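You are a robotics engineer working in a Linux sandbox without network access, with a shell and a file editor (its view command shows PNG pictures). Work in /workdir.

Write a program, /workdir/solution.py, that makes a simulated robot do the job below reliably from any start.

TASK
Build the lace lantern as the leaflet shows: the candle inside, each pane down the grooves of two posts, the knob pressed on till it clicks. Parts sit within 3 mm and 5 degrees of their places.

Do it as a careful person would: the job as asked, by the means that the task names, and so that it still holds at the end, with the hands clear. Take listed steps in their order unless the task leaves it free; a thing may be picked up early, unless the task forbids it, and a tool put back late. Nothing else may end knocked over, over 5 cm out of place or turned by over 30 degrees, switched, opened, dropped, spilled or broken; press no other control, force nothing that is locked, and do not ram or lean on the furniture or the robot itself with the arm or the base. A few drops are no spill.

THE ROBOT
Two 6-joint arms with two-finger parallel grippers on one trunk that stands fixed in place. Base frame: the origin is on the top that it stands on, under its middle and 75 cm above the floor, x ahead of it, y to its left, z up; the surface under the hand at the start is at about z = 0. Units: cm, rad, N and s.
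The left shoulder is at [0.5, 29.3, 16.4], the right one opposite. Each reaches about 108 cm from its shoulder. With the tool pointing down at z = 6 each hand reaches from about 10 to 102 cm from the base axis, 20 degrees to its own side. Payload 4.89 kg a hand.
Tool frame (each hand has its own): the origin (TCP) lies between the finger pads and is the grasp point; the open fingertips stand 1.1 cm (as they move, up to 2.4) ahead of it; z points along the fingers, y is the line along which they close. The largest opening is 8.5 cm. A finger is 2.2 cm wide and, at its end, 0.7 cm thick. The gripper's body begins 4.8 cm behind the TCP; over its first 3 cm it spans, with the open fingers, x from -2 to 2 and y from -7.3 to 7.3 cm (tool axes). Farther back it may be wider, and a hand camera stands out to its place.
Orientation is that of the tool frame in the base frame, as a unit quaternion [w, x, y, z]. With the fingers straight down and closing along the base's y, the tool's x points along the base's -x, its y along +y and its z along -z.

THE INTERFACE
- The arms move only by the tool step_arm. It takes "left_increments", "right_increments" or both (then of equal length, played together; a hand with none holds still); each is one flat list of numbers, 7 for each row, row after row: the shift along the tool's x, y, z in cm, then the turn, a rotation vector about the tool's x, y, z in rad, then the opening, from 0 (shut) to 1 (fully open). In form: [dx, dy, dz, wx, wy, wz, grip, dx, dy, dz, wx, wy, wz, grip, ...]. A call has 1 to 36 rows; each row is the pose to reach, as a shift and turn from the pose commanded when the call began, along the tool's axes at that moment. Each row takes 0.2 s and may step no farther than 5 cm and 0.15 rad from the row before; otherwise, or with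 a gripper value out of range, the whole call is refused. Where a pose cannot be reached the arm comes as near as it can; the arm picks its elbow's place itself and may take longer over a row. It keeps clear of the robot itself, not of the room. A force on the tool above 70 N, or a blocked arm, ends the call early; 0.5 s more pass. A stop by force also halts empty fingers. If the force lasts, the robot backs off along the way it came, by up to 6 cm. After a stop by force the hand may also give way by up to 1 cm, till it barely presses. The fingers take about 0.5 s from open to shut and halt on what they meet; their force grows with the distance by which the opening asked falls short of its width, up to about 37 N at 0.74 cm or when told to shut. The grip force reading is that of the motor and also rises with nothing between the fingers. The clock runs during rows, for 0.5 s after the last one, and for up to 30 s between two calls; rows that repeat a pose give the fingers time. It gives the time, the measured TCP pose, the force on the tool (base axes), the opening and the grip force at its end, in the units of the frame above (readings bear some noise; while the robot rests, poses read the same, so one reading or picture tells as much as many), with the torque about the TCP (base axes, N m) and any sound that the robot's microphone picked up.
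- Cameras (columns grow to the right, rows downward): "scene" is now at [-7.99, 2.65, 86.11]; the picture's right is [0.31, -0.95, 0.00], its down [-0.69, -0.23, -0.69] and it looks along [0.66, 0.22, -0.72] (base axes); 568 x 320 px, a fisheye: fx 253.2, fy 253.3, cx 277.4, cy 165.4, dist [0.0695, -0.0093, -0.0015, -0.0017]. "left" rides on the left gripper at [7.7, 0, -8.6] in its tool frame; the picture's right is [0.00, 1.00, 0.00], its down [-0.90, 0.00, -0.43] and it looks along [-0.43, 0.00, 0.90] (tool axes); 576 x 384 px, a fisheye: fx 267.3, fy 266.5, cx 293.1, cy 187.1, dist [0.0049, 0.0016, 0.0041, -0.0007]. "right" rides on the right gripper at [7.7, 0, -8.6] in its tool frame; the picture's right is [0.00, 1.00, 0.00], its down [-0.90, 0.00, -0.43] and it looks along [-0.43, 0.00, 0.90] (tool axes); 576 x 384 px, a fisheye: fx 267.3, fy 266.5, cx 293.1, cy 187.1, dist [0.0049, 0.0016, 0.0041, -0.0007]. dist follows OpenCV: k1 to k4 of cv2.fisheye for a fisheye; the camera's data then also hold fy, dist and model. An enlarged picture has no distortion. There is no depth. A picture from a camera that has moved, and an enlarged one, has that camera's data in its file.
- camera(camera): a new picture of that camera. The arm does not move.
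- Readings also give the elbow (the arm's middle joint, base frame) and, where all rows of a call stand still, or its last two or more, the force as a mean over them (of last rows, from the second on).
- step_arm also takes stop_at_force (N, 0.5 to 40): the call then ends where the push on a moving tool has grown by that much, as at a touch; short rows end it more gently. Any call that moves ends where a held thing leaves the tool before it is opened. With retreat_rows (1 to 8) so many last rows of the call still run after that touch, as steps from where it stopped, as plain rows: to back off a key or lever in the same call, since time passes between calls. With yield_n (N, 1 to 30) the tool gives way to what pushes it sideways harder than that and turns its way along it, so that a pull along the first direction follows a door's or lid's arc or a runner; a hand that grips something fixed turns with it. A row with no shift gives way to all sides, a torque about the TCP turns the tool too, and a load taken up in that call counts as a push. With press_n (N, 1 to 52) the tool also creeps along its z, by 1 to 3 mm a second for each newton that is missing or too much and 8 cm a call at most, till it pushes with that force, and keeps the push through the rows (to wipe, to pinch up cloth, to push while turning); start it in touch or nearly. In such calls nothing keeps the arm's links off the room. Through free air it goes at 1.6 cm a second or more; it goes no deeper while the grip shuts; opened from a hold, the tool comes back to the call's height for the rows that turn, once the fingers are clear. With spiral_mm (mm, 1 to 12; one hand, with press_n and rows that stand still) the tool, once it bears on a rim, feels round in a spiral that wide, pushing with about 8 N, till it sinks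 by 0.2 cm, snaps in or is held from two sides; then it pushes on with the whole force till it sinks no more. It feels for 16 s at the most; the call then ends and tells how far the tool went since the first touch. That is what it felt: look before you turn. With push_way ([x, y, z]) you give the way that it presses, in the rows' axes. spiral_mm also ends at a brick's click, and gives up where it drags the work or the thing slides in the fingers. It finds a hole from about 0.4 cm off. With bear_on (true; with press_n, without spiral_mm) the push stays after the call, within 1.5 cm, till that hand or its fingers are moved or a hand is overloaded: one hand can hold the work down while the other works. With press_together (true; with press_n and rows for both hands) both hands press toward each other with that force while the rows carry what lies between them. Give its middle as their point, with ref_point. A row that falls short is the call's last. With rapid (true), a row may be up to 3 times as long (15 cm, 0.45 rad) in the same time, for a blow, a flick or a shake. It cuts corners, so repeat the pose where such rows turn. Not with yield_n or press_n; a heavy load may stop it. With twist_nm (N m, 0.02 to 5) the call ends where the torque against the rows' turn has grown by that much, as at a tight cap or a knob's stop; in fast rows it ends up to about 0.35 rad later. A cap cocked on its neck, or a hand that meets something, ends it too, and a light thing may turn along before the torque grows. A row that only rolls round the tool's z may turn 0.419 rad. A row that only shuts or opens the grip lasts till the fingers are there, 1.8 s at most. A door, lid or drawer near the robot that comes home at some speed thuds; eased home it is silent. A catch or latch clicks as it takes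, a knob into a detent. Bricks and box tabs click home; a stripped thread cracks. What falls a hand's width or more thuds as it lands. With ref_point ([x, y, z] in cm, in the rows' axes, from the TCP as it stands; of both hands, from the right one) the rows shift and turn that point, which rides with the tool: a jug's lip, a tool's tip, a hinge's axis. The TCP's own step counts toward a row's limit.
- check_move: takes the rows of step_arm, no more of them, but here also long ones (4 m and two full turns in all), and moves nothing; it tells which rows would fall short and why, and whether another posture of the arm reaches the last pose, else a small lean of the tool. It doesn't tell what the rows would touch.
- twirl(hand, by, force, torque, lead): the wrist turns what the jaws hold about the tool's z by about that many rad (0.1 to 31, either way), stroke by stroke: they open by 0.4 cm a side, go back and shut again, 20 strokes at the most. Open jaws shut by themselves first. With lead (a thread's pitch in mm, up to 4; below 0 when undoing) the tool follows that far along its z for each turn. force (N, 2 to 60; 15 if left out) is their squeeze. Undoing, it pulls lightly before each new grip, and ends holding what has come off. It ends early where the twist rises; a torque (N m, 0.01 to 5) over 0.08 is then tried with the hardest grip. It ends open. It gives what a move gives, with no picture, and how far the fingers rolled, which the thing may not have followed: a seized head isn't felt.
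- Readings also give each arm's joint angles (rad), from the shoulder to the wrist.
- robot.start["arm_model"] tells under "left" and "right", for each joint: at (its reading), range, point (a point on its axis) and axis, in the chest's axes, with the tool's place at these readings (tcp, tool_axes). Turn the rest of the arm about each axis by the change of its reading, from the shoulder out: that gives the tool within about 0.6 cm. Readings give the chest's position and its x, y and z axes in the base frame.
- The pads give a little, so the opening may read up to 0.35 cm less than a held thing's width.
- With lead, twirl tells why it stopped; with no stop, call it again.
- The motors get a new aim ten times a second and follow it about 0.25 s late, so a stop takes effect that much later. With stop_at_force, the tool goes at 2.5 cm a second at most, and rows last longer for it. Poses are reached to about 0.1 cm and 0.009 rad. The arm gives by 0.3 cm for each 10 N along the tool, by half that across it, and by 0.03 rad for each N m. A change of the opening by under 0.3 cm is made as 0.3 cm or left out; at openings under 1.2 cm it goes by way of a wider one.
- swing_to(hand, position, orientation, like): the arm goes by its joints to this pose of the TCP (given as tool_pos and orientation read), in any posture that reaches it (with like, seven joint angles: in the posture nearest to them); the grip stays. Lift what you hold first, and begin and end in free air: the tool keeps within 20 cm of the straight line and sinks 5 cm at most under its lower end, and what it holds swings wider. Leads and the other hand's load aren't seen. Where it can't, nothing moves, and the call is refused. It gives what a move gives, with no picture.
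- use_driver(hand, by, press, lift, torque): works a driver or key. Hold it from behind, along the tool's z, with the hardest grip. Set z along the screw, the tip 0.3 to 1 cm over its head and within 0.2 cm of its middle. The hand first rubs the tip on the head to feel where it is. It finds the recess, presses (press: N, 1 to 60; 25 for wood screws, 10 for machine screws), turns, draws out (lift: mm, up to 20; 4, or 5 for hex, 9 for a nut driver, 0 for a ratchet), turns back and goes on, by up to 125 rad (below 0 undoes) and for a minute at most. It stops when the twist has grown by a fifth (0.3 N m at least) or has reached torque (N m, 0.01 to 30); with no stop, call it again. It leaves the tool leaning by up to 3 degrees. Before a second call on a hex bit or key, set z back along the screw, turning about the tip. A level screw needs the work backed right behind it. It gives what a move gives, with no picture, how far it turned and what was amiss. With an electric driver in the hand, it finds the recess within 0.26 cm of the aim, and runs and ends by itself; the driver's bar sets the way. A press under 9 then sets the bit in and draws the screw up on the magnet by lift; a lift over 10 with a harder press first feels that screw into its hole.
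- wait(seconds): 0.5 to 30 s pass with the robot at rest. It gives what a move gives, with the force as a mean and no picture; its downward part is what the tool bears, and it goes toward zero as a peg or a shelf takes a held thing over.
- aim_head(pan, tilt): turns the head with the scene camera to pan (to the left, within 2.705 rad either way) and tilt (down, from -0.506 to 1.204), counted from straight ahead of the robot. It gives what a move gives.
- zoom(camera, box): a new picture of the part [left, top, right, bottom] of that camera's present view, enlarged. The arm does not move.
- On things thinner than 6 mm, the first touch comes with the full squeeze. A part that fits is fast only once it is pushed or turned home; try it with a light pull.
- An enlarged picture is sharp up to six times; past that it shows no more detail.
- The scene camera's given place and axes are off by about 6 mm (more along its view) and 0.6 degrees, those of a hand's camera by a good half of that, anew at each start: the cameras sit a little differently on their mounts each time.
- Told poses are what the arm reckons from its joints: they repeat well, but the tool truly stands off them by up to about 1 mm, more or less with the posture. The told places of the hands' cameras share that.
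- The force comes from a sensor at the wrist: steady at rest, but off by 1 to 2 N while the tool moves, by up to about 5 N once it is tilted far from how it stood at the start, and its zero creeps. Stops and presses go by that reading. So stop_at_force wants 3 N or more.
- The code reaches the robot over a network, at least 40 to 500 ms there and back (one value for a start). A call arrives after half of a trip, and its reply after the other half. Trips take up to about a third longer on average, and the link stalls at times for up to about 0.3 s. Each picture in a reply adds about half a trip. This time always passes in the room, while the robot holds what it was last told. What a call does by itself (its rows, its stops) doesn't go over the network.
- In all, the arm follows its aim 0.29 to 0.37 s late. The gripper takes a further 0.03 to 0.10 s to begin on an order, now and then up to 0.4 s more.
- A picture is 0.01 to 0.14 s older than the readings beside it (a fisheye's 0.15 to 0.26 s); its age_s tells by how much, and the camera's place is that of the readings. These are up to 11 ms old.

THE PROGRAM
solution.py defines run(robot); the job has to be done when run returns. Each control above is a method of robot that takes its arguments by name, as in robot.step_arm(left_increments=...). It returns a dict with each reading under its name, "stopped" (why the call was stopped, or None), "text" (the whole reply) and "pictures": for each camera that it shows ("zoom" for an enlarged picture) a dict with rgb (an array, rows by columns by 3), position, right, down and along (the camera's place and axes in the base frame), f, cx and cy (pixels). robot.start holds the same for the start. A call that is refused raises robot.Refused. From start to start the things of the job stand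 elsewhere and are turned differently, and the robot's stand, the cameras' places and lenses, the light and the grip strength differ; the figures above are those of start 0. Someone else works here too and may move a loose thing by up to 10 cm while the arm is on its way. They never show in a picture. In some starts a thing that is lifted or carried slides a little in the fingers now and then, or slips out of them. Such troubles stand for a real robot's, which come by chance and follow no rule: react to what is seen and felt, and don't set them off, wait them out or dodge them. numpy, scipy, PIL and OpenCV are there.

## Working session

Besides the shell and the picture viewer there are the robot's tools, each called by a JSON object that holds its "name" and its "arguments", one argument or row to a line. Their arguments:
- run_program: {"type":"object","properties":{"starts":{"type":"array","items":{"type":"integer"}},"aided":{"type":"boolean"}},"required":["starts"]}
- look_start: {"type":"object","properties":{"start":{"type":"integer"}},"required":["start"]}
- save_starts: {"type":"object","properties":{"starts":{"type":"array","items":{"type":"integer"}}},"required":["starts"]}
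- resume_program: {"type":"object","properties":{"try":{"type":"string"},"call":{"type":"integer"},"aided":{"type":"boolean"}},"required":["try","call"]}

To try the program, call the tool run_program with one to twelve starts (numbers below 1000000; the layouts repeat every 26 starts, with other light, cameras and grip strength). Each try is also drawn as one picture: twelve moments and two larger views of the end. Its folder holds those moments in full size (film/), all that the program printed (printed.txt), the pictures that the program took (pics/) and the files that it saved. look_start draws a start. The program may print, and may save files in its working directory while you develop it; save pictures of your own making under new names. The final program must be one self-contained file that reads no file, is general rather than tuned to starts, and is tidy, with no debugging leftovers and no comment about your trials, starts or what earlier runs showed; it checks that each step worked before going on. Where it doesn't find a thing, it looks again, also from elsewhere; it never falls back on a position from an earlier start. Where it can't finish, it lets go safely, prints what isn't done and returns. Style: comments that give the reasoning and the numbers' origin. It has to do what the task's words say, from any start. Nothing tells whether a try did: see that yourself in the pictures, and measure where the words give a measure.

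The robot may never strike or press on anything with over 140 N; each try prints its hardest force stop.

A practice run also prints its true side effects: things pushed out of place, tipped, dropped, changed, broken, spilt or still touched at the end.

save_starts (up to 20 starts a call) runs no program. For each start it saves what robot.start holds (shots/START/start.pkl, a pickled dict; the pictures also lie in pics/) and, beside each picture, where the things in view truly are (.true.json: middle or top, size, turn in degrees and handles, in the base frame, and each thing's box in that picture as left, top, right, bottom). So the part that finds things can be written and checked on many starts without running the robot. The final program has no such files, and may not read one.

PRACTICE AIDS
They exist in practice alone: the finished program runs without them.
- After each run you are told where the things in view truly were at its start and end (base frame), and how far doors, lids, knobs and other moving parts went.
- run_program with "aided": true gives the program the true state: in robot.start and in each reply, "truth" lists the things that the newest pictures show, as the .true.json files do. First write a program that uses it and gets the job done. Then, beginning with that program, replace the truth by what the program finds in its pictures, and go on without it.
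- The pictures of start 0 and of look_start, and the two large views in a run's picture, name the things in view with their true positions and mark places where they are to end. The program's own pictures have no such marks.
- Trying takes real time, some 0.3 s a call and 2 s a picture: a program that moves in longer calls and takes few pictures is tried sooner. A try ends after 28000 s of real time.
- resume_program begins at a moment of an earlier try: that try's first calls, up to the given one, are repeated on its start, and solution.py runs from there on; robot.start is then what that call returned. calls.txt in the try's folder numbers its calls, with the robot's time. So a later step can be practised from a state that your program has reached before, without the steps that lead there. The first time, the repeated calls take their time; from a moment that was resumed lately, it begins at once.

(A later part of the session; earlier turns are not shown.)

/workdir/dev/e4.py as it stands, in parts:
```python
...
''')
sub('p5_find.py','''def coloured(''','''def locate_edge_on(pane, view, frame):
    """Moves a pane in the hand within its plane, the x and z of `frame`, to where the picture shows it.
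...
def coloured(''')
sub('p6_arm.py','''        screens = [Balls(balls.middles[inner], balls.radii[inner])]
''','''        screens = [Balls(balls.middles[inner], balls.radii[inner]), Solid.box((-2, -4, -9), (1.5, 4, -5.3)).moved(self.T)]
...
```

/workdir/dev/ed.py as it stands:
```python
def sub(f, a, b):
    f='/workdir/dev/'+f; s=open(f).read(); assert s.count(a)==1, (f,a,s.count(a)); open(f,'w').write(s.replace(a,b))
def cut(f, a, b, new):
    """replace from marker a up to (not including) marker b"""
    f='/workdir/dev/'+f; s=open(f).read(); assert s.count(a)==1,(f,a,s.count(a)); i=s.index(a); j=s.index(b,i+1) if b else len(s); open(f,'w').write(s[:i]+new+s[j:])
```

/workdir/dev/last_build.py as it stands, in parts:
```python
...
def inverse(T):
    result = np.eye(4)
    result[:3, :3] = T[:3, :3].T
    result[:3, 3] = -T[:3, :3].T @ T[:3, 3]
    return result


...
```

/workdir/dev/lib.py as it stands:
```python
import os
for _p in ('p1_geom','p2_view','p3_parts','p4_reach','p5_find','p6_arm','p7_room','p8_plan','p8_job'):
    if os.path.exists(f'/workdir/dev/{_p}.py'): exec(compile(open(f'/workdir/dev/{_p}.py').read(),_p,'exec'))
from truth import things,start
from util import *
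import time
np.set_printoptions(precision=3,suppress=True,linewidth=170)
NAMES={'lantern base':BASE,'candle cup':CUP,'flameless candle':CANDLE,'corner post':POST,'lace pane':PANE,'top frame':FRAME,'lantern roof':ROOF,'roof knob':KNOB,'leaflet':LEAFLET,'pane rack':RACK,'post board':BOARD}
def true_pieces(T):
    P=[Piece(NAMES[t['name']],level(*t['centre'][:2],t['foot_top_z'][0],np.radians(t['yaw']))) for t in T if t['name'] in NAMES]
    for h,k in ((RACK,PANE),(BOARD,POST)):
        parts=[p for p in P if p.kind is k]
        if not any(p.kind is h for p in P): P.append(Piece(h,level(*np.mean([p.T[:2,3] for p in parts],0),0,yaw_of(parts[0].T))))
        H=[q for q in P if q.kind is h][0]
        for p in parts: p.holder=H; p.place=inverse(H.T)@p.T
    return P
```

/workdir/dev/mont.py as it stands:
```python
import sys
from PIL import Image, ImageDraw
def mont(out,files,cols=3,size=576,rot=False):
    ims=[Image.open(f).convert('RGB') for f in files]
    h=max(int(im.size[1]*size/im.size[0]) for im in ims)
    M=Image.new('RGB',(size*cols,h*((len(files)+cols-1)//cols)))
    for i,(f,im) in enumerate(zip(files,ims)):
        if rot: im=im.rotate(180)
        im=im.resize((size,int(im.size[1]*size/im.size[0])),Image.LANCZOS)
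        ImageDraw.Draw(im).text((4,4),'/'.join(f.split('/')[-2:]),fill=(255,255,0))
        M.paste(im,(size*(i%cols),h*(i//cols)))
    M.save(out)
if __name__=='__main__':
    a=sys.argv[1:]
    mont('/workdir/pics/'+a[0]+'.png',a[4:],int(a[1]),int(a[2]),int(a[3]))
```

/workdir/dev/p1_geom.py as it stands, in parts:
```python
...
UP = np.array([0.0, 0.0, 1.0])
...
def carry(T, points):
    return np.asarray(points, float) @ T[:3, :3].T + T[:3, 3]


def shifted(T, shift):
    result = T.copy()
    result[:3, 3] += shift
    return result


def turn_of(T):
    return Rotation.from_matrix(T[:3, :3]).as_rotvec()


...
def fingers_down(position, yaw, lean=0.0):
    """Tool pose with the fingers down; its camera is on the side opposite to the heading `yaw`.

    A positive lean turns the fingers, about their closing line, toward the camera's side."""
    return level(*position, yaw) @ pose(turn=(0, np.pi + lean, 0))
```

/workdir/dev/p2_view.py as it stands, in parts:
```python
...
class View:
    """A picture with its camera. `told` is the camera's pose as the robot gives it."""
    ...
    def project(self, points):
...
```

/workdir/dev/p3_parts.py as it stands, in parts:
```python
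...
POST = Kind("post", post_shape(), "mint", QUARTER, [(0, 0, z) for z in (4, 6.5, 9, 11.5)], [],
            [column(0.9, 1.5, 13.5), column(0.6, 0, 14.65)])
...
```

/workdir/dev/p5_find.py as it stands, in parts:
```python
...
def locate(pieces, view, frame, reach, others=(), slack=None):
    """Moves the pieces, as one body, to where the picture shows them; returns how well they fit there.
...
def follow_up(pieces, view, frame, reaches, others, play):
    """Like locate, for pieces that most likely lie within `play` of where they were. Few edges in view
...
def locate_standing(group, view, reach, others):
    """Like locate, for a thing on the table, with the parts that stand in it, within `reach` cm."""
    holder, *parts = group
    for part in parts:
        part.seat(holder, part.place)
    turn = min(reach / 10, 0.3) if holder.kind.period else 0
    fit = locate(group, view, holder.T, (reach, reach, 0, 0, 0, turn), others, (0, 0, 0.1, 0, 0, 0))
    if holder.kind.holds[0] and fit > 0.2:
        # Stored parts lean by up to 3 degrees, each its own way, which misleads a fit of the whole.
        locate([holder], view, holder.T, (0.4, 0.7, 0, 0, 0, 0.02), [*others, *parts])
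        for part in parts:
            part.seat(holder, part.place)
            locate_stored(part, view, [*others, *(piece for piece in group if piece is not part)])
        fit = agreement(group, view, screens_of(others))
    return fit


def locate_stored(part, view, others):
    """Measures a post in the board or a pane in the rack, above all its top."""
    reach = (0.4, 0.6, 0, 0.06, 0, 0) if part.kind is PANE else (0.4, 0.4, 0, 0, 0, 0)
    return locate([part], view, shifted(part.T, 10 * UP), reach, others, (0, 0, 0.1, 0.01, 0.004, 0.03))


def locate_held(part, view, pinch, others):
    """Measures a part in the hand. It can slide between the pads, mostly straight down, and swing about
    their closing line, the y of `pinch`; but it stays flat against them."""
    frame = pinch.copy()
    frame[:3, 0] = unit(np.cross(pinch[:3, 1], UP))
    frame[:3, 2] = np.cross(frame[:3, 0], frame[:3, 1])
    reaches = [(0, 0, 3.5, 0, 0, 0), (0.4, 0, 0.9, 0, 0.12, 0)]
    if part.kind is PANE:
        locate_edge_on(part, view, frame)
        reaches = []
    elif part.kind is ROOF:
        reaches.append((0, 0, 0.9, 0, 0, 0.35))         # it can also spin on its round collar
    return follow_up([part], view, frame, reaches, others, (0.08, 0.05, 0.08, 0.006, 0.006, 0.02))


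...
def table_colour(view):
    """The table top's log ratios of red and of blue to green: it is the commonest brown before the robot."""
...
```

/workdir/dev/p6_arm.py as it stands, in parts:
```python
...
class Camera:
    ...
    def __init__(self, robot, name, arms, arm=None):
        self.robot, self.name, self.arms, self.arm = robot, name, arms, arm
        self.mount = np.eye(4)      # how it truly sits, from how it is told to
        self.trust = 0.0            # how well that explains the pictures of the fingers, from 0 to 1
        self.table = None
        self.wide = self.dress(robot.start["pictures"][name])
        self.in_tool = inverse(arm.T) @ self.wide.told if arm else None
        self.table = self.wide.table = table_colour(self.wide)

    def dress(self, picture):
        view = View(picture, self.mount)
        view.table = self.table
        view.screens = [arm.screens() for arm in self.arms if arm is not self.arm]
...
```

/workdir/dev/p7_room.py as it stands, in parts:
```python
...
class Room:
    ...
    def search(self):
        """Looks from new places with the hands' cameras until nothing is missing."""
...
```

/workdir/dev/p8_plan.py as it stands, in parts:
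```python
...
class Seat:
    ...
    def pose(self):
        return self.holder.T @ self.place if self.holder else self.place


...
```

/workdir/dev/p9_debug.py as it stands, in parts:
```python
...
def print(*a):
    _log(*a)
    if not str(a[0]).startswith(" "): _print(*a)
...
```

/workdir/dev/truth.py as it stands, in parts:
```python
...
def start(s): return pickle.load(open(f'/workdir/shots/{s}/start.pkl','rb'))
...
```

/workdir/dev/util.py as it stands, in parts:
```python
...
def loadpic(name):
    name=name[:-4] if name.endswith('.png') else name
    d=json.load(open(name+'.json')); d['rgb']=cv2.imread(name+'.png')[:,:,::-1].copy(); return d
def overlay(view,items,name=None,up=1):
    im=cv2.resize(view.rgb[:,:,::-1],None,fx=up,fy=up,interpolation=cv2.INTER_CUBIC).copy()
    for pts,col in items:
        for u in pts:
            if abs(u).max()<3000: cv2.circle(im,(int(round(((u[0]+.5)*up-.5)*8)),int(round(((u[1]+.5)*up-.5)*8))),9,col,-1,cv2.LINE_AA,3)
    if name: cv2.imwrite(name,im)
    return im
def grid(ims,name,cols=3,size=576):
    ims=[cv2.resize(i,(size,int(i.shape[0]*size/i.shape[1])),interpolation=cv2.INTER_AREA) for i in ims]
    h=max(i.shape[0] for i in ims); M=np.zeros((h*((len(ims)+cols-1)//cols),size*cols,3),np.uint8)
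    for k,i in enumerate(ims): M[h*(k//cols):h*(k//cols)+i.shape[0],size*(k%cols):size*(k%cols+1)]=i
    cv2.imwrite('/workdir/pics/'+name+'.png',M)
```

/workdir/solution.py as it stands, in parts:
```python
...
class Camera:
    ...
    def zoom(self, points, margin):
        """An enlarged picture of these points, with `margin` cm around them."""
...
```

View /workdir/pics/m1.png

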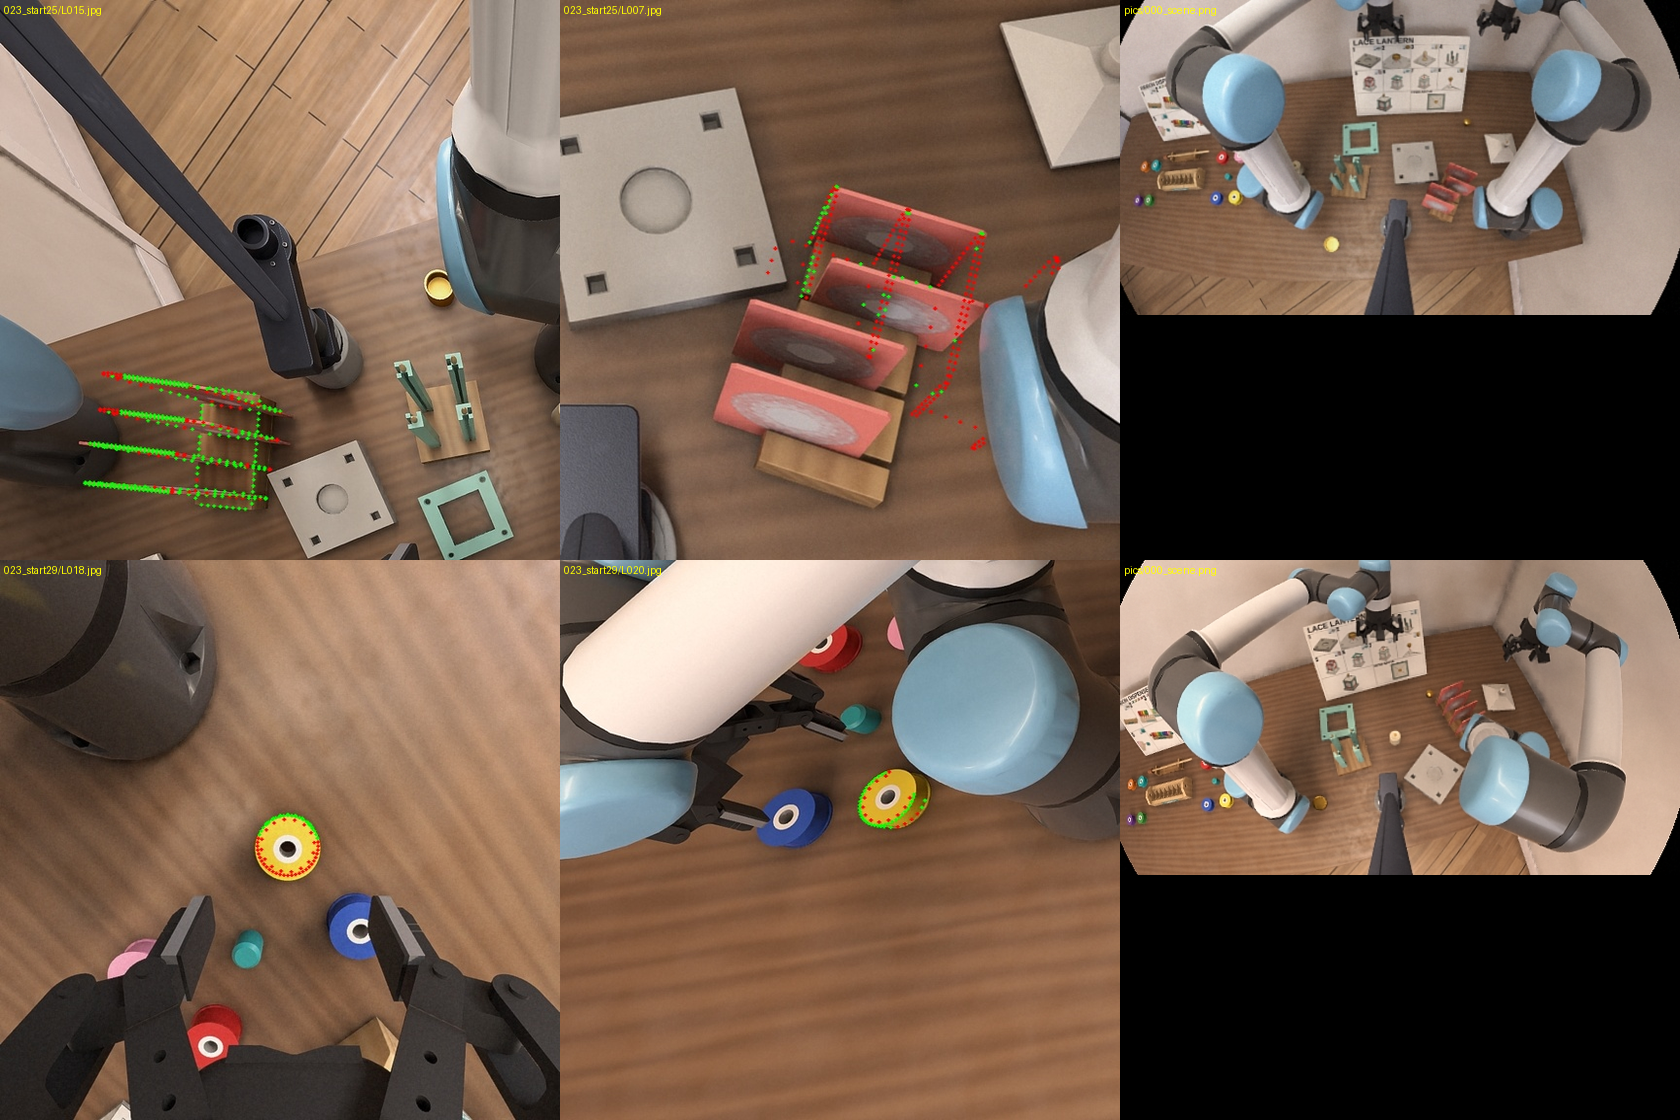

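```bash
cd /workdir/runs; grep -v faces 023_start6/log.txt | grep -A24 -m1 "STATE pane" | cut -c1-175; echo; grep -v faces 023_start15/log.txt | tail -16 | cut -c1-175; echo;  grep -v faces 023_start18/log.txt | grep -B3 -A3 "Trying" | cut -c1-175
```

```text
 260.1 c204 STATE pane
 260.1 c204 fetch pane left [41.76 -25.43 11.09 yaw 133.7 tilt 0.3]
 265.2 c207   anding#80 p68 pane rackx5 fit 0.69 col 0.97 d [0.76 0.01 0.02] [0. 0. 1.] -> [36.23 -29.56 0.02 yaw 133.6 tilt 0.0]
 267.4 c210   stored#81 p69 panex1 fit 0.70 col 0.89 d [-0.02 -0.03  0.03] [-1. -2.  2.] -> [41.12 -24.96 0.62 yaw 133.9 tilt 0.1]
 274.5 c214 deliver pane left to base width 0.29 [11.76 -18.54 12.68 yaw 87.5 tilt 0.0]
 278.4 c217   e_held#82 p70 panex1 fit 0.36 col 0.48 d [-0.41 -0.02  0.87] [  5.  -8. -28.] -> [11.72 -19.01 18.05 yaw 89.1 tilt 0.5]
 278.4 c217   low_up#83 p70 basex7 fit 0.63 col 0.87 d [-0.16  0.11  0.  ] [0. 0. 0.] -> [16.84 -18.92 0.00 yaw 87.5 tilt 0.0]
 280.8 c219   e_held#84 p71 panex1 fit 0.45 col 0.57 d [0.21 0.03 0.28] [ -0.  32. -10.] -> [11.68 -18.26 15.63 yaw 88.0 tilt 2.0]
 280.8 c219   low_up#85 p71 basex7 fit 0.64 col 0.85 d [-0.03 -0.04  0.  ] [0. 0. 1.] -> [16.88 -18.95 0.00 yaw 87.6 tilt 0.0]
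 287.0 c222    touched pane proud 11.23 aside (0, 0) force [ 0.5 -0.1 -0.6]
 288.8 c224   e_held#86 p72 panex1 fit 0.25 col 0.67 d [-0.31 -0.01  3.49] [  -0. -161.   -0.] -> [11.56 -20.07 12.48 yaw 87.6 tilt 9.2]
 288.8 c224 Trying again: the pane doesn't show in the hand.
 288.8 c224 STATE pane
 288.8 c224 deliver pane left to base width 0.29 [22.07 -18.83 13.83 yaw 85.4 tilt 1.4]
 291.3 c227   e_held#87 p73 panex1 fit 0.30 col 0.67 d [-0.47  0.01  2.7 ] [  -0. -111.   -7.] -> [22.06 -20.36 16.30 yaw 87.8 tilt 6.2]
 291.3 c227 Trying again: the pane doesn't show in the hand.
 291.3 c227 STATE pane
 291.3 c227 deliver pane left to base width 0.29 [17.00 -24.14 13.83 yaw -4.6 tilt 1.4]
 295.5 c230   e_held#88 p74 panex1 fit 0.39 col 0.37 d [-0.34 -0.   -0.98] [  2. -65.  -2.] -> [16.02 -24.06 19.94 yaw -2.1 tilt 3.5]
 295.5 c230   low_up#89 p74 basex7 fit 0.68 col 0.83 d [ 0.23 -0.07  0.  ] [ 0.  0. -0.] -> [16.96 -18.72 0.00 yaw 87.5 tilt 0.0]
 298.4 c232   e_held#90 p75 panex1 fit 0.42 col 0.33 d [ 0.03 -0.03  0.  ] [ 2. -1. -1.] -> [16.82 -23.87 15.89 yaw -2.4 tilt 0.3]
 298.4 c232   low_up#91 p75 basex7 fit 0.67 col 0.81 d [-0.01 -0.02  0.  ] [ 0.  0. -0.] -> [16.98 -18.73 0.00 yaw 87.5 tilt 0.0]
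 302.8 c234    touched pane proud 12.17 aside (0, 0) force [ 1.1 -0.2  0.6]
 304.4 c236   e_held#92 p76 panex1 fit 0.39 col 0.33 d [ 0.02  0.04 -0.24] [-1. -1.  0.] -> [16.79 -23.96 16.14 yaw -2.4 tilt 0.0]
 304.4 c236   low_up#93 p76 basex7 fit 0.66 col 0.82 d [-0.03  0.01  0.  ] [0. 0. 0.] -> [16.96 -18.76 0.00 yaw 87.5 tilt 0.0]

 355.2 c239    touched pane proud 0.60 aside (0, 0) force [ 1.  -0.4  0.5]
 356.8 c240    pushed proud 0.60 force [0.6 0.  0.6]
 363.2 c242   e_held#92 p73 panex1 fit 0.39 col 0.59 d [0.02 0.02 0.04] [ -2.  -3. -15.] -> [11.96 -10.71 15.85 yaw 49.7 tilt 0.3]
 363.2 c242   low_up#93 p73 basex10 fit 0.62 col 0.55 d [-0.01  0.01  0.  ] [ 0.  0. -1.] -> [15.91 -14.06 0.00 yaw 49.3 tilt 0.0]
 376.5 c246    touched pane proud 0.56 aside (0, 0) force [ 1.8 -1.   0.6]
 378.1 c247    pushed proud 0.54 force [ 1.  -0.8  0.3]
 384.5 c249   e_held#94 p74 panex1 fit 0.42 col 0.67 d [-0.27  0.03  3.21] [ -1. -57.   4.] -> [11.49 -11.08 12.70 yaw 49.0 tilt 3.4]
 384.5 c249   low_up#95 p74 basex10 fit 0.60 col 0.54 d [0.   0.01 0.  ] [ 0.  0. -0.] -> [15.91 -14.05 0.00 yaw 49.3 tilt 0.0]
 399.0 c253    touched pane proud -0.45 aside (0.13, 0.13) force [-2.4 -3.2  1.3]
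 402.8 c256   locate#96 p75 basex11 fit 0.31 col 0.44 d [ 0.01 -0.    0.  ] [ 0.  0. -6.] -> [15.91 -14.05 0.00 yaw 48.9 tilt 0.0]
 402.8 c256   locate#97 p75 panex1 fit 0.33 col 0.16 d [ 0.01 -0.01 -0.01] [  3.   4. -12.] -> [11.99 -10.63 2.19 yaw 48.2 tilt 0.3]
 402.8 c256    confirm pane fit 0.33 off [ 0.01 -0.01 -0.01] turn 0.013
 402.8 c256 Trying again: the pane doesn't show in its place.
 402.8 c256 Stopped: the pane is lost.
 405.3 c258 Not built in: pane, frame, roof, knob.
 405.3 c258 END real 288 cpu 28 pics 75

 142.6 c119   stored#49 p44 postx1 fit 0.69 col 0.80 d [ 0.11 -0.08  0.06] [-1. -6.  1.] -> [21.38 11.04 0.81 yaw -66.3 tilt 0.2]
 149.7 c123 deliver post left to base width 1.8 [24.70 -12.95 12.79 yaw 25.1 tilt 0.0]
 156.3 c128   e_held#50 p45 postx1 fit 0.29 col 0.80 d [ 0.01 -0.01  0.04] [ 2.  2. -2.] -> [24.72 -12.97 6.18 yaw 115.3 tilt 0.1]
 156.3 c128 Trying again: the post doesn't show in the hand.
 156.3 c128 STATE post
 156.3 c128 deliver post left to base width 1.8 [24.70 -12.95 12.79 yaw 25.1 tilt 0.0]
 157.8 c131   e_held#51 p46 postx1 fit 0.44 col 0.80 d [-0.03 -0.05  0.12] [-2.  7.  7.] -> [24.71 -12.95 6.10 yaw 114.9 tilt 0.3]
--
 270.3 c212   stored#84 p66 panex1 fit 0.66 col 0.89 d [0.02 0.07 0.08] [ 1. -1.  0.] -> [39.19 -18.27 0.66 yaw 118.1 tilt 0.1]
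 277.4 c216 deliver pane left to base width 0.28 [19.87 -15.17 12.68 yaw 25.2 tilt 0.0]
 282.0 c219   e_held#85 p67 panex1 fit 0.29 col 0.11 d [-0.29  0.06 -0.01] [  2. -72.   7.] -> [19.14 -15.55 18.95 yaw 24.7 tilt 4.4]
 282.0 c219 Trying again: the pane doesn't show in the hand.
 282.0 c219 STATE pane
 282.0 c219 deliver pane left to base width 0.28 [15.44 -5.76 12.68 yaw 25.2 tilt 0.0]
 284.5 c222   e_held#86 p68 panex1 fit 0.40 col 0.15 d [-0.38  0.1  -0.08] [ -4. -95.  -1.] -> [14.71 -6.26 18.94 yaw 25.3 tilt 5.3]
--
 287.0 c224   low_up#89 p69 basex9 fit 0.67 col 0.72 d [-0.09 -0.07  0.  ] [ 0.  0. -1.] -> [17.64 -10.33 0.00 yaw 25.1 tilt 0.0]
 291.8 c226    touched pane proud 11.71 aside (0, 0) force [0.1 0.1 1.5]
 293.4 c228   e_held#90 p70 panex1 fit 0.40 col 0.13 d [-0.25  0.01  0.26] [  0. -41.   0.] -> [15.05 -5.79 15.60 yaw 25.0 tilt 2.4]
 293.4 c228 Trying again: the pane has turned in the fingers.
 293.4 c228 STATE pane
 293.4 c228 deliver pane left to base width 0.28 [15.52 -5.72 12.91 yaw -154.9 tilt 9.3]
 300.6 c233   e_held#91 p71 panex1 fit 0.54 col 0.67 d [ 0.49 -0.09  0.45] [  4. 135.  -4.] -> [14.24 -6.25 18.59 yaw -154.9 tilt 7.7]
--
 336.7 c255   e_held#99 p76 panex1 fit 0.36 col 0.04 d [-0.4   0.09 -0.21] [ -3. -95.  -0.] -> [19.14 -15.65 19.12 yaw 25.2 tilt 5.6]
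 336.7 c255   low_up#100 p76 basex10 fit 0.69 col 0.53 d [-0.08  0.23  0.  ] [ 0.  0. -1.] -> [17.63 -10.27 0.00 yaw 25.1 tilt 0.0]
 339.6 c257   e_held#101 p77 panex1 fit 0.28 col 0.38 d [-0.22  0.01  3.58] [ -1. -56.  13.] -> [19.71 -15.17 12.27 yaw 24.6 tilt 3.0]
 339.6 c257 Trying again: the pane doesn't show in the hand.
 339.6 c257 STATE pane
 339.6 c257 deliver pane left to base width 0.28 [19.87 -15.04 12.50 yaw -154.9 tilt 5.4]
 347.1 c262   e_held#102 p78 panex1 fit 0.60 col 0.89 d [ 0.63 -0.05  0.02] [ 3.  8. -2.] -> [19.25 -15.32 18.92 yaw -154.9 tilt 0.5]
--
 473.6 c320    confirm frame fit 0.75 off [-0.01 -0.02  0.03] turn 0.005
 473.6 c320 STATE roof
 473.6 c320 fetch roof right [54.39 -32.72 6.60 yaw 125.7 tilt 0.0]
 477.3 c322 Trying again: the right arm has no clear way.
 477.3 c322 STATE roof
 477.3 c322 fetch roof right [54.39 -32.72 6.60 yaw 170.7 tilt 0.0]
 485.4 c325   anding#124 p90 roofx1 fit 0.80 col 0.95 d [-0.63  0.12  0.09] [0. 0. 9.] -> [53.81 -32.99 0.09 yaw 36.2 tilt 0.0]
```

```bash
cd /workdir/runs; python3 ../dev/mont.py m1 3 600 0 023_start6/L082.jpg 023_start6/L084.jpg 023_start15/L092.jpg 023_start15/L094.jpg 023_start18/L085.jpg 023_start18/L050.jpg; grep -v faces 023_start15/log.txt | tail -26 | head -11| cut -c1-175
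```

```text
 321.0 c220    confirm pane fit 0.77 off [-0.01 -0.01  0.05] turn 0.004
 321.0 c220 STATE pane
 321.0 c220 fetch pane left [43.77 -25.45 11.06 yaw 96.0 tilt 0.1]
 324.5 c223   anding#86 p69 pane rackx2 fit 0.73 col 0.89 d [ 0.02 -0.04  0.06] [ 0.  0. -1.] -> [37.05 -26.12 0.06 yaw 95.8 tilt 0.0]
 326.8 c226   stored#87 p70 panex1 fit 0.68 col 0.89 d [0.02 0.03 0.09] [ 2. -1.  0.] -> [43.73 -25.45 0.69 yaw 95.7 tilt 0.1]
 334.5 c230 deliver pane left to base width 0.3 [12.17 -10.64 12.68 yaw 49.3 tilt 0.0]
 338.9 c233   e_held#88 p71 panex1 fit 0.42 col 0.81 d [-0.05 -0.02  0.06] [  1.  -7. -19.] -> [12.13 -10.71 18.98 yaw 50.6 tilt 0.5]
 338.9 c233   low_up#89 p71 basex10 fit 0.64 col 0.51 d [-0.16  0.12  0.  ] [0. 0. 0.] -> [15.91 -14.08 0.00 yaw 49.3 tilt 0.0]
 341.9 c235   e_held#90 p72 panex1 fit 0.33 col 0.60 d [ 0.09  0.01 -0.53] [-2.  1. -3.] -> [12.05 -10.66 16.51 yaw 49.4 tilt 0.1]
 341.9 c235   low_up#91 p72 basex10 fit 0.61 col 0.50 d [0.03 0.   0.  ] [0. 0. 0.] -> [15.93 -14.06 0.00 yaw 49.3 tilt 0.0]
 355.2 c239    touched pane proud 0.60 aside (0, 0) force [ 1.  -0.4  0.5]
```

View /workdir/pics/m1.png

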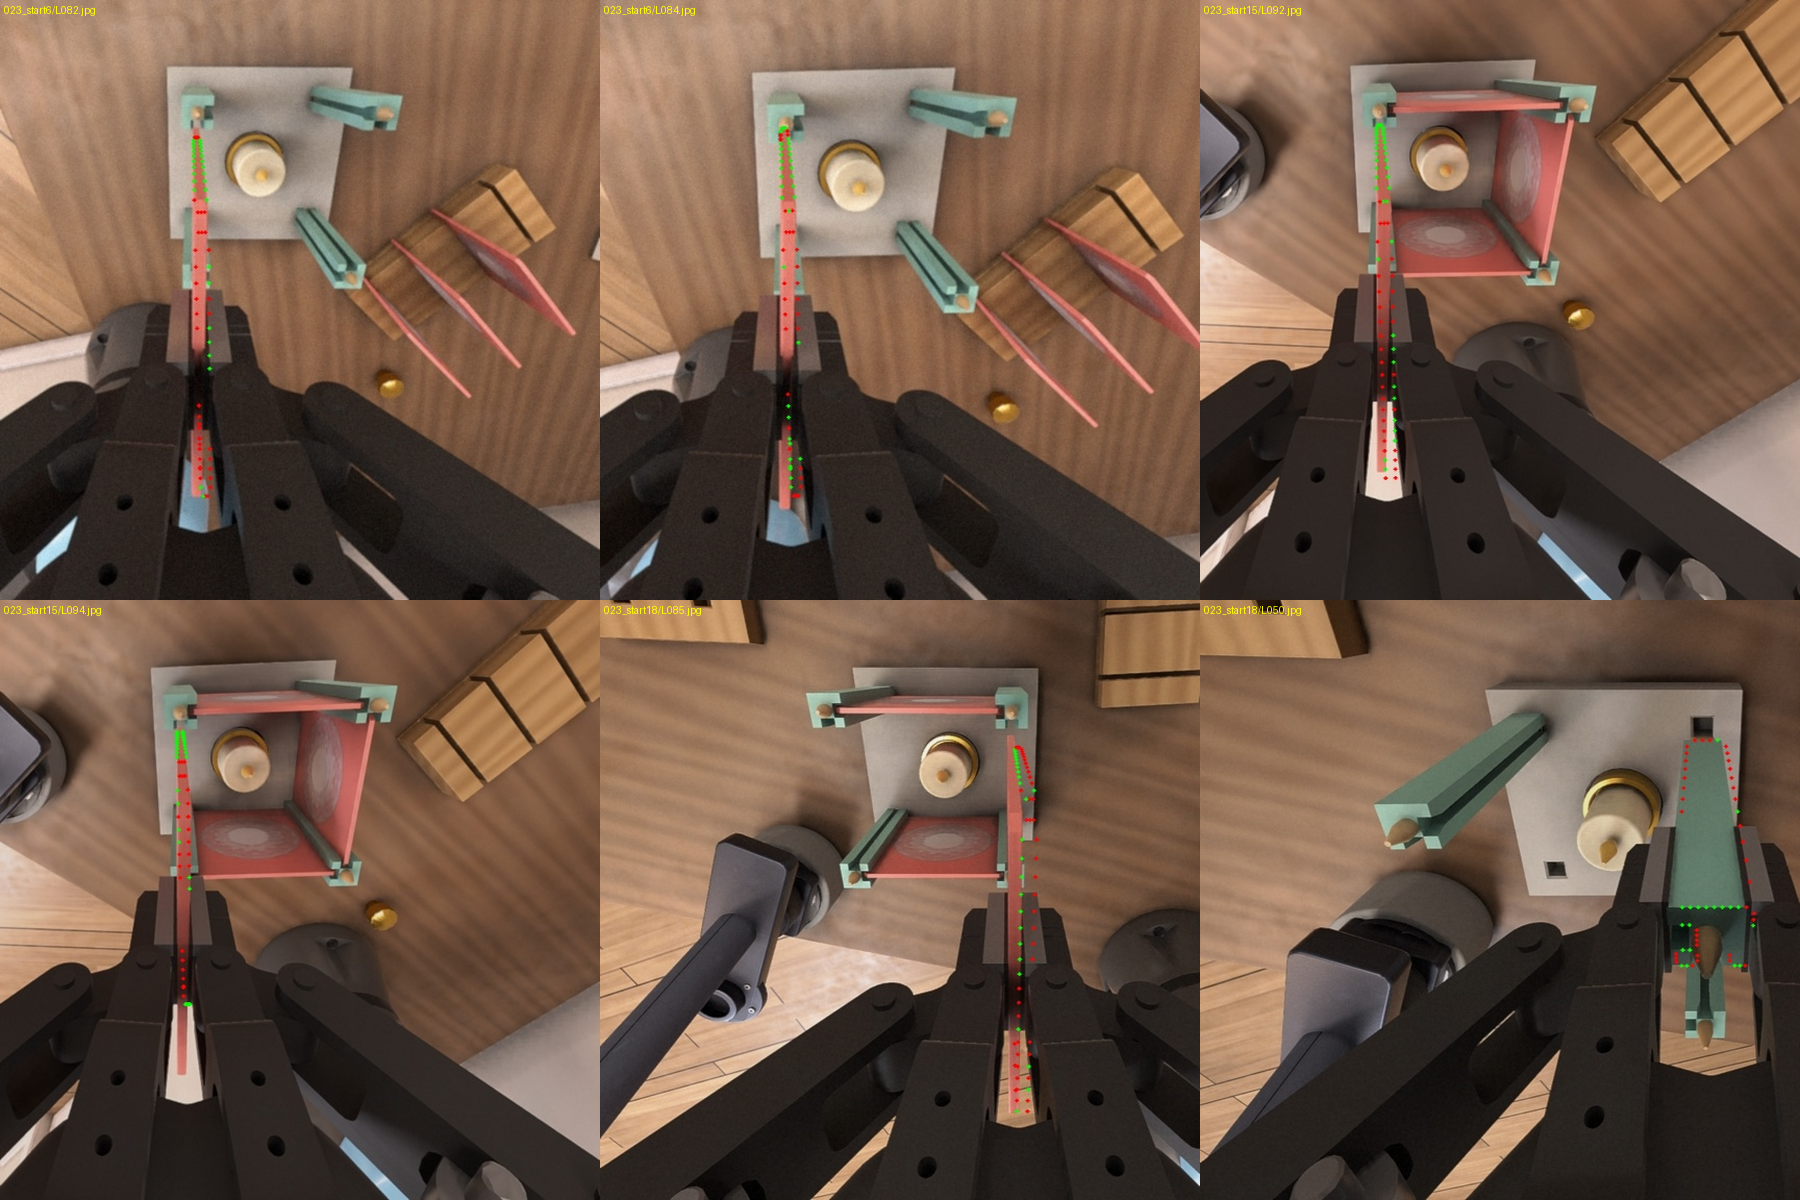

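```bash
cd /workdir/dev; cat util.py | head -20; sed -n 215,222p ../runs/023_start18/calls.txt | cut -c1-260; ls ../runs/023_start18/pics | tail -3; cat ../runs/023_start18/pics/$(ls ../runs/023_start18/pics | grep json | sed -n 70p)
```

```text
import json,cv2,numpy as np,glob,os,pickle
def loadpic(name):
    name=name[:-4] if name.endswith('.png') else name
    d=json.load(open(name+'.json')); d['rgb']=cv2.imread(name+'.png')[:,:,::-1].copy(); return d
def overlay(view,items,name=None,up=1):
    im=cv2.resize(view.rgb[:,:,::-1],None,fx=up,fy=up,interpolation=cv2.INTER_CUBIC).copy()
    for pts,col in items:
        for u in pts:
            if abs(u).max()<3000: cv2.circle(im,(int(round(((u[0]+.5)*up-.5)*8)),int(round(((u[1]+.5)*up-.5)*8))),9,col,-1,cv2.LINE_AA,3)
    if name: cv2.imwrite(name,im)
    return im
def grid(ims,name,cols=3,size=576):
    ims=[cv2.resize(i,(size,int(i.shape[0]*size/i.shape[1])),interpolation=cv2.INTER_AREA) for i in ims]
    h=max(i.shape[0] for i in ims); M=np.zeros((h*((len(ims)+cols-1)//cols),size*cols,3),np.uint8)
    for k,i in enumerate(ims): M[h*(k//cols):h*(k//cols)+i.shape[0],size*(k%cols):size*(k%cols+1)]=i
    cv2.imwrite('/workdir/pics/'+name+'.png',M)
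215 275.2 s step_arm
216 277.4 s step_arm
217 277.5 s check_move
218 282.0 s step_arm
219 282.0 s zoom
220 282.8 s check_move
221 284.5 s step_arm
222 284.6 s zoom
401_zoom.png
407_zoom.json
407_zoom.png
{"position": [26.73, -11.76, 38.0], "right": [0.4257, -0.9048, -0.0004], "down": [-0.8148, -0.3835, 0.4347], "along": [-0.3935, -0.1848, -0.9006], "f": 385.7, "cx": 392.6, "cy": 252.0, "age_s": 0.252}
```

```bash
cd /workdir/dev; cat > t_off.py <<'E'
from lib import *
import re
ims=[]
for run,k,arm in (('023_start18',67,'left'),('023_start18',45,'left'),('023_start18',46,'left'),('023_start6',70,'left'),('023_start15',71,'left'),('023_start18',63,'left')):
    d='/workdir/runs/'+run
    m=re.search(r'mount %s \[(.*?)\] \[(.*?)\]'%arm,open(d+'/log.txt').read()); mount=pose(np.array(m[1].split(),float),np.array(m[2].split(),float)/1000)
    pic=loadpic(sorted(f for f in glob.glob(d+'/pics/*.png') if '/000_' not in f)[k-1])
    v=View(pic,mount); S=start(int(run[9:])); w,x,y,z=S[arm+'_orientation']; T0=pose(S[arm+'_tool_pos'],Rotation.from_quat([x,y,z,w]).as_rotvec())
    off=(inverse(T0)@View(S['pictures'][arm]).told)[:3,3]
    L=open(d+'/log.txt').read().split('\n'); i=[n for n,l in enumerate(L) if f' p{k} ' in l][0]
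    l=[x for x in L[:i] if 'deliver' in x][-1]; yaw=float(re.search(r'yaw (\S+)',l)[1])
    T=fingers_down((0,0,0),np.radians(yaw)+np.pi); T[:3,3]=v.told[:3,3]-T[:3,:3]@off
    print(l[-70:],T[:3,3],off)
    pts=carry(T,[(x,0,z) for x,z in [(1.1,z) for z in np.arange(-2,2.4,.3)]+[(x,-5.3) for x in (1.5,1,0)]+[(1.5,z) for z in np.arange(-5,-2,.3)]])
    im=overlay(v,[(v.project(pts),(0,255,0))]); c=v.project(carry(T,(1.1,0,-1.5))).astype(int); r=int(v.focal[0]*0.42)
    ims.append(np.pad(im,((r,r),(r,r),(0,0)))[c[1]:c[1]+2*r,c[0]+r//2:c[0]+r+r//2])
grid(ims,'m1',6,300)
E
python3 t_off.py
```

```text
er pane left to base width 0.28 [19.87 -15.17 12.68 yaw 25.2 tilt 0.0] [ 19.687 -14.947  29.34 ] [ 7.73   0.115 -8.66 ]
ver post left to base width 1.8 [24.70 -12.95 12.79 yaw 25.1 tilt 0.0] [ 24.581 -12.744  18.27 ] [ 7.73   0.115 -8.66 ]
ver post left to base width 1.8 [24.70 -12.95 12.79 yaw 25.1 tilt 0.0] [ 24.581 -12.734  18.28 ] [ 7.73   0.115 -8.66 ]
er pane left to base width 0.29 [11.76 -18.54 12.68 yaw 87.5 tilt 0.0] [ 11.597 -18.499  29.41 ] [ 7.74   0.075 -8.64 ]
ver pane left to base width 0.3 [12.17 -10.64 12.68 yaw 49.3 tilt 0.0] [ 12.036 -10.672  29.5  ] [ 7.78  0.04 -8.64]
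r pane left to base width 0.28 [12.97 -12.69 12.68 yaw 115.1 tilt 0.0] [ 12.804 -12.639  26.38 ] [ 7.73   0.115 -8.66 ]
```

View /workdir/pics/m1.png

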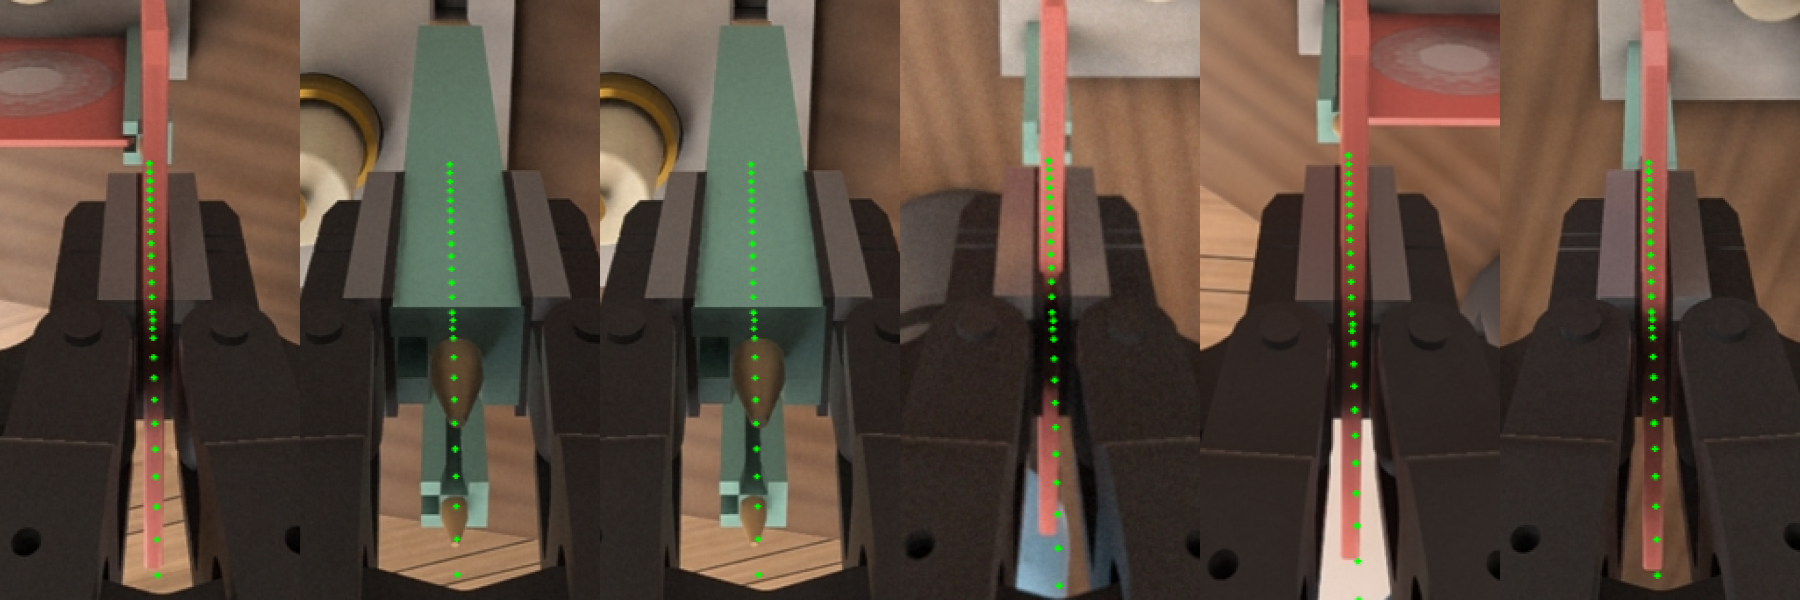

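```bash
cd /workdir/dev; cat p1_geom.py p2_view.py > ../solution.py; cat >> ../solution.py <<'E'

def run(robot):
    np.set_printoptions(precision=3, suppress=True, linewidth=170)
    def tool(r):
        w,x,y,z=r["left_orientation"]; return pose(r["left_tool_pos"],Rotation.from_quat([x,y,z,w]).as_rotvec())
    print(list(robot.start.keys()))
    def show(tag,r):
        if "left_tool_pos" in r: print(tag,r["clock"],r["left_tool_pos"],r["left_orientation"],r["left_joint angles"])
        else: print(tag,list(r.keys()))
    show("start",robot.start); T=tool(robot.start)
    z=robot.zoom(camera="left",box=[200,100,380,280]); show("zoom",z)
    print((inverse(T)@View(z["pictures"]["zoom"]).told)[:3,3])
    c=robot.camera(camera="left"); show("cam",c)
    M=inverse(T)@View(c["pictures"]["left"]).told; print(M[:3,3],turn_of(M))
    r=robot.wait(seconds=1); show("wait",r); T=tool(r)
    c=robot.camera(camera="left"); M=inverse(T)@View(c["pictures"]["left"]).told; print(M[:3,3],turn_of(M))
E
python3 -c "
from lib import *
S=start(18);w,x,y,z=S['left_orientation']; T0=pose(S['left_tool_pos'],Rotation.from_quat([x,y,z,w]).as_rotvec());M=inverse(T0)@View(S['pictures']['left']).told;print(S['left_tool_pos'],S['left_orientation'],M[:3,3],turn_of(M))"
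```

```text
[54.49, 13.28, 34.41] [0.0, -0.001, 1.0, 0.0] [ 7.73   0.115 -8.66 ] [-0.35  -0.349  1.544]
```

{"name": "resume_program", "arguments": {
  "try": "023_start18",
  "call": 218
}}

```text
start 18: the program ran to its end; ended at 284 s after 4 calls; force stops 0; side effects: ln pane is still touched; picture: runs/024_start18/film.png
truly, at the start (base frame, cm): lantern base middle [17.8, -10.5, 1.1], turned 25.0 degrees; candle cup middle [16.5, 27.7, 0.9], turned 19.0 degrees; flameless candle middle [2.8, 15.7, 3.2], turned -152.0 degrees; corner post middle [18.9, 16.5, 8.0], turned -66.0 degrees; lace pane middle [31.7, -22.3, 6.6], turned -62.0 degrees; corner post middle [24.4, 18.9, 8.0], turned 24.0 degrees; lace pane middle [35.6, -20.2, 6.6], turned -62.0 degrees; corner post middle [21.3, 11.0, 8.0], turned -66.0 degrees; lace pane middle [39.6, -18.1, 6.6], turned -62.0 degrees; corner post middle [26.8, 13.4, 8.0], turned -156.0 degrees; lace pane middle [43.6, -15.9, 6.6], turned -62.0 degrees; top frame middle [38.2, 16.6, 0.6], turned -79.0 degrees; lantern roof middle [53.8, -33.1, 3.5], turned 126.0 degrees; roof knob middle [21.9, -37.6, 1.6], turned 128.0 degrees; leaflet middle [61.0, 2.2, 13.3], turned -77.0 degrees
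truly, at the end (base frame, cm): lantern base middle [17.8, -10.5, 1.1], turned 25.0 degrees; candle cup middle [17.8, -10.5, 2.5], turned 45.0 degrees; flameless candle middle [17.7, -10.5, 5.6], turned -157.0 degrees; corner post middle [10.9, -8.0, 8.0], turned -65.0 degrees; lace pane middle [13.1, -12.7, 8.2], turned -65.0 degrees; corner post middle [15.3, -17.4, 8.0], turned 25.0 degrees; lace pane middle [22.5, -8.3, 8.2], turned -65.0 degrees; corner post middle [24.7, -13.0, 8.0], turned 116.0 degrees; lace pane middle [19.8, -15.2, 24.8], turned -155.0 degrees; corner post middle [20.3, -3.6, 8.0], turned -154.0 degrees; lace pane middle [43.1, -16.2, 6.6], turned -62.0 degrees; top frame middle [38.2, 16.6, 0.6], turned -79.0 degrees; lantern roof middle [53.8, -33.1, 3.5], turned 126.0 degrees; roof knob middle [21.9, -37.6, 1.6], turned 128.0 degrees; pane rack middle [37.2, -19.4, 1.5], turned -62.0 degrees; post board middle [22.8, 15.1, 1.1], turned -67.0 degrees
['stopped', 'text', 'clock', 'left_tool_pos', 'left_orientation', 'left_contact_force', 'left_moment', 'left_width', 'left_gripper_force', 'left_joint angles', 'left_elbow', 'right_tool_pos', 'right_orientation', 'right_contact_force', 'right_moment', 'right_width', 'right_gripper_force', 'right_joint angles', 'right_elbow', "left joints allow a turn about the tool's z of", 'chest position', 'chest axes', 'head pan, tilt', 'pictures', 'arm_model']
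start 282.0 [19.78, -15.16, 29.4] [0.002, 0.976, 0.218, -0.002] [1.101, 0.195, 0.0, 1.491, 1.686, 1.566, -1.599]
zoom ['stopped', 'text', '2.94 times; it has an f, cx and cy of its own', 'pictures']
[ 7.695 -0.094 -8.627]
cam ['stopped', 'text', 'taken', 'pictures']
[ 7.708 -0.098 -8.627] [-0.346 -0.351  1.541]
wait 283.7 [19.79, -15.16, 29.39] [0.001, 0.976, 0.219, -0.003] [1.101, 0.195, 0.0, 1.491, 1.686, 1.564, -1.599]
[ 7.686 -0.108 -8.649] [-0.347 -0.349  1.543]
```

```bash
cd /workdir/dev; cat t_plan.py; python3 - <<'E'
from ed import *
sub('p6_arm.py','''        self.table = None
        self.wide = self.dress(robot.start["pictures"][name])
        self.in_tool = inverse(arm.T) @ self.wide.told if arm else None
        self.table = self.wide.table = table_colour(self.wide)

    def dress(self, picture):
        view = View(picture, self.mount)
''','''        self.in_tool = inverse(arm.T) @ View(robot.start["pictures"][name]).told if arm else None
        self.table = None
        self.wide = self.dress(robot.start["pictures"][name])
        self.table = self.wide.table = table_colour(self.wide)

    def dress(self, picture):
        if self.arm:
            # The told places of tool and camera each err by 1 mm with the posture, but the two are fixed together.
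            picture = {**picture, "position": (self.arm.T @ self.in_tool)[:3, 3]}
        view = View(picture, self.mount)
''')
sub('p5_find.py','''            locate_stored(part, view, [*others, *(piece for piece in group if piece is not part)])
''','''            locate_stored(part, view, [*others, *(piece for piece in group if piece is not part)], True)
''')
cut('p5_find.py','def locate_stored(','def locate_held','''def locate_stored(part, view, others, afresh=False):
    """Measures a post in the board or a pane in the rack, above all its top. The rack's slots are
    open-ended, so a pane that is measured `afresh` may stand anywhere along its own."""
    top, play = shifted(part.T, 10 * UP), (0.1, 0.1, 0.1, 0.01, 0.004, 0.03)
    if part.kind is POST:
        return locate([part], view, top, (0.4, 0.4, 0, 0, 0, 0), others, play)
    fit = locate([part], view, top, (0.4, 0.6, 0, 0.06, 0, 0), others, play)
    return follow_up([part], view, part.T, [(4, 0, 0, 0, 0, 0)], others, play) if afresh else fit


''')
E
```

```text
exec(open('/workdir/dev/lib.py').read())
import sys
class Fake:
    def __init__(s,n): s.start=start(n)
def setup(s):
    J=Job(Fake(s)); R=J.room; R.pieces=true_pieces(things(s)); R.missing=[]
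    if not R.all(CANDLE): R.pieces.append(Piece(CANDLE,level(12,28,0)))
    v=R.head.wide; free=uncovered(v,R.pieces)
    R.wood+=sample((2*v.colour('wood')-1).astype(np.float32)*free,v.project(TABLE))*(TABLE[...,0]>0); R.corner=table_corner(R.wood)
    return J,R
if __name__=='__main__':
  for s in (list(map(int,sys.argv[1:])) or range(26)):
    t=time.time(); J,R=setup(s); b=R.all(BASE)[0]
    P=J.planner
    P.builders=[a for a in R.arms if np.linalg.norm((b.T[:3,3]-a.linkage.root)[:2])>32.3]
    plans,awk=P.rehearse()
    out=f'{s} '+''.join(a.name[0] for a in P.builders)+' '+' '.join(p.step.kind.name[:2]+p.arm.name[0].upper()+(f'{np.pi-tilt_of(p.grasp.T):.2f}' if tilt_of(p.grasp.T)<3.1 else '') for p in plans)
    for pc in awk:
        p=P.relay(pc,R.arms)
        out+=f' | {pc.kind.name} {pc.T[:2,3]} -> '+(f'{p.arm.name} {p.seat.place[:2,3]} lean {np.pi-tilt_of(p.grasp.T):.2f}' if p else 'NONE')
        if p: p.piece.T=p.seat.pose()
    print(out,f'{time.time()-t:.0f}s',flush=True)
```

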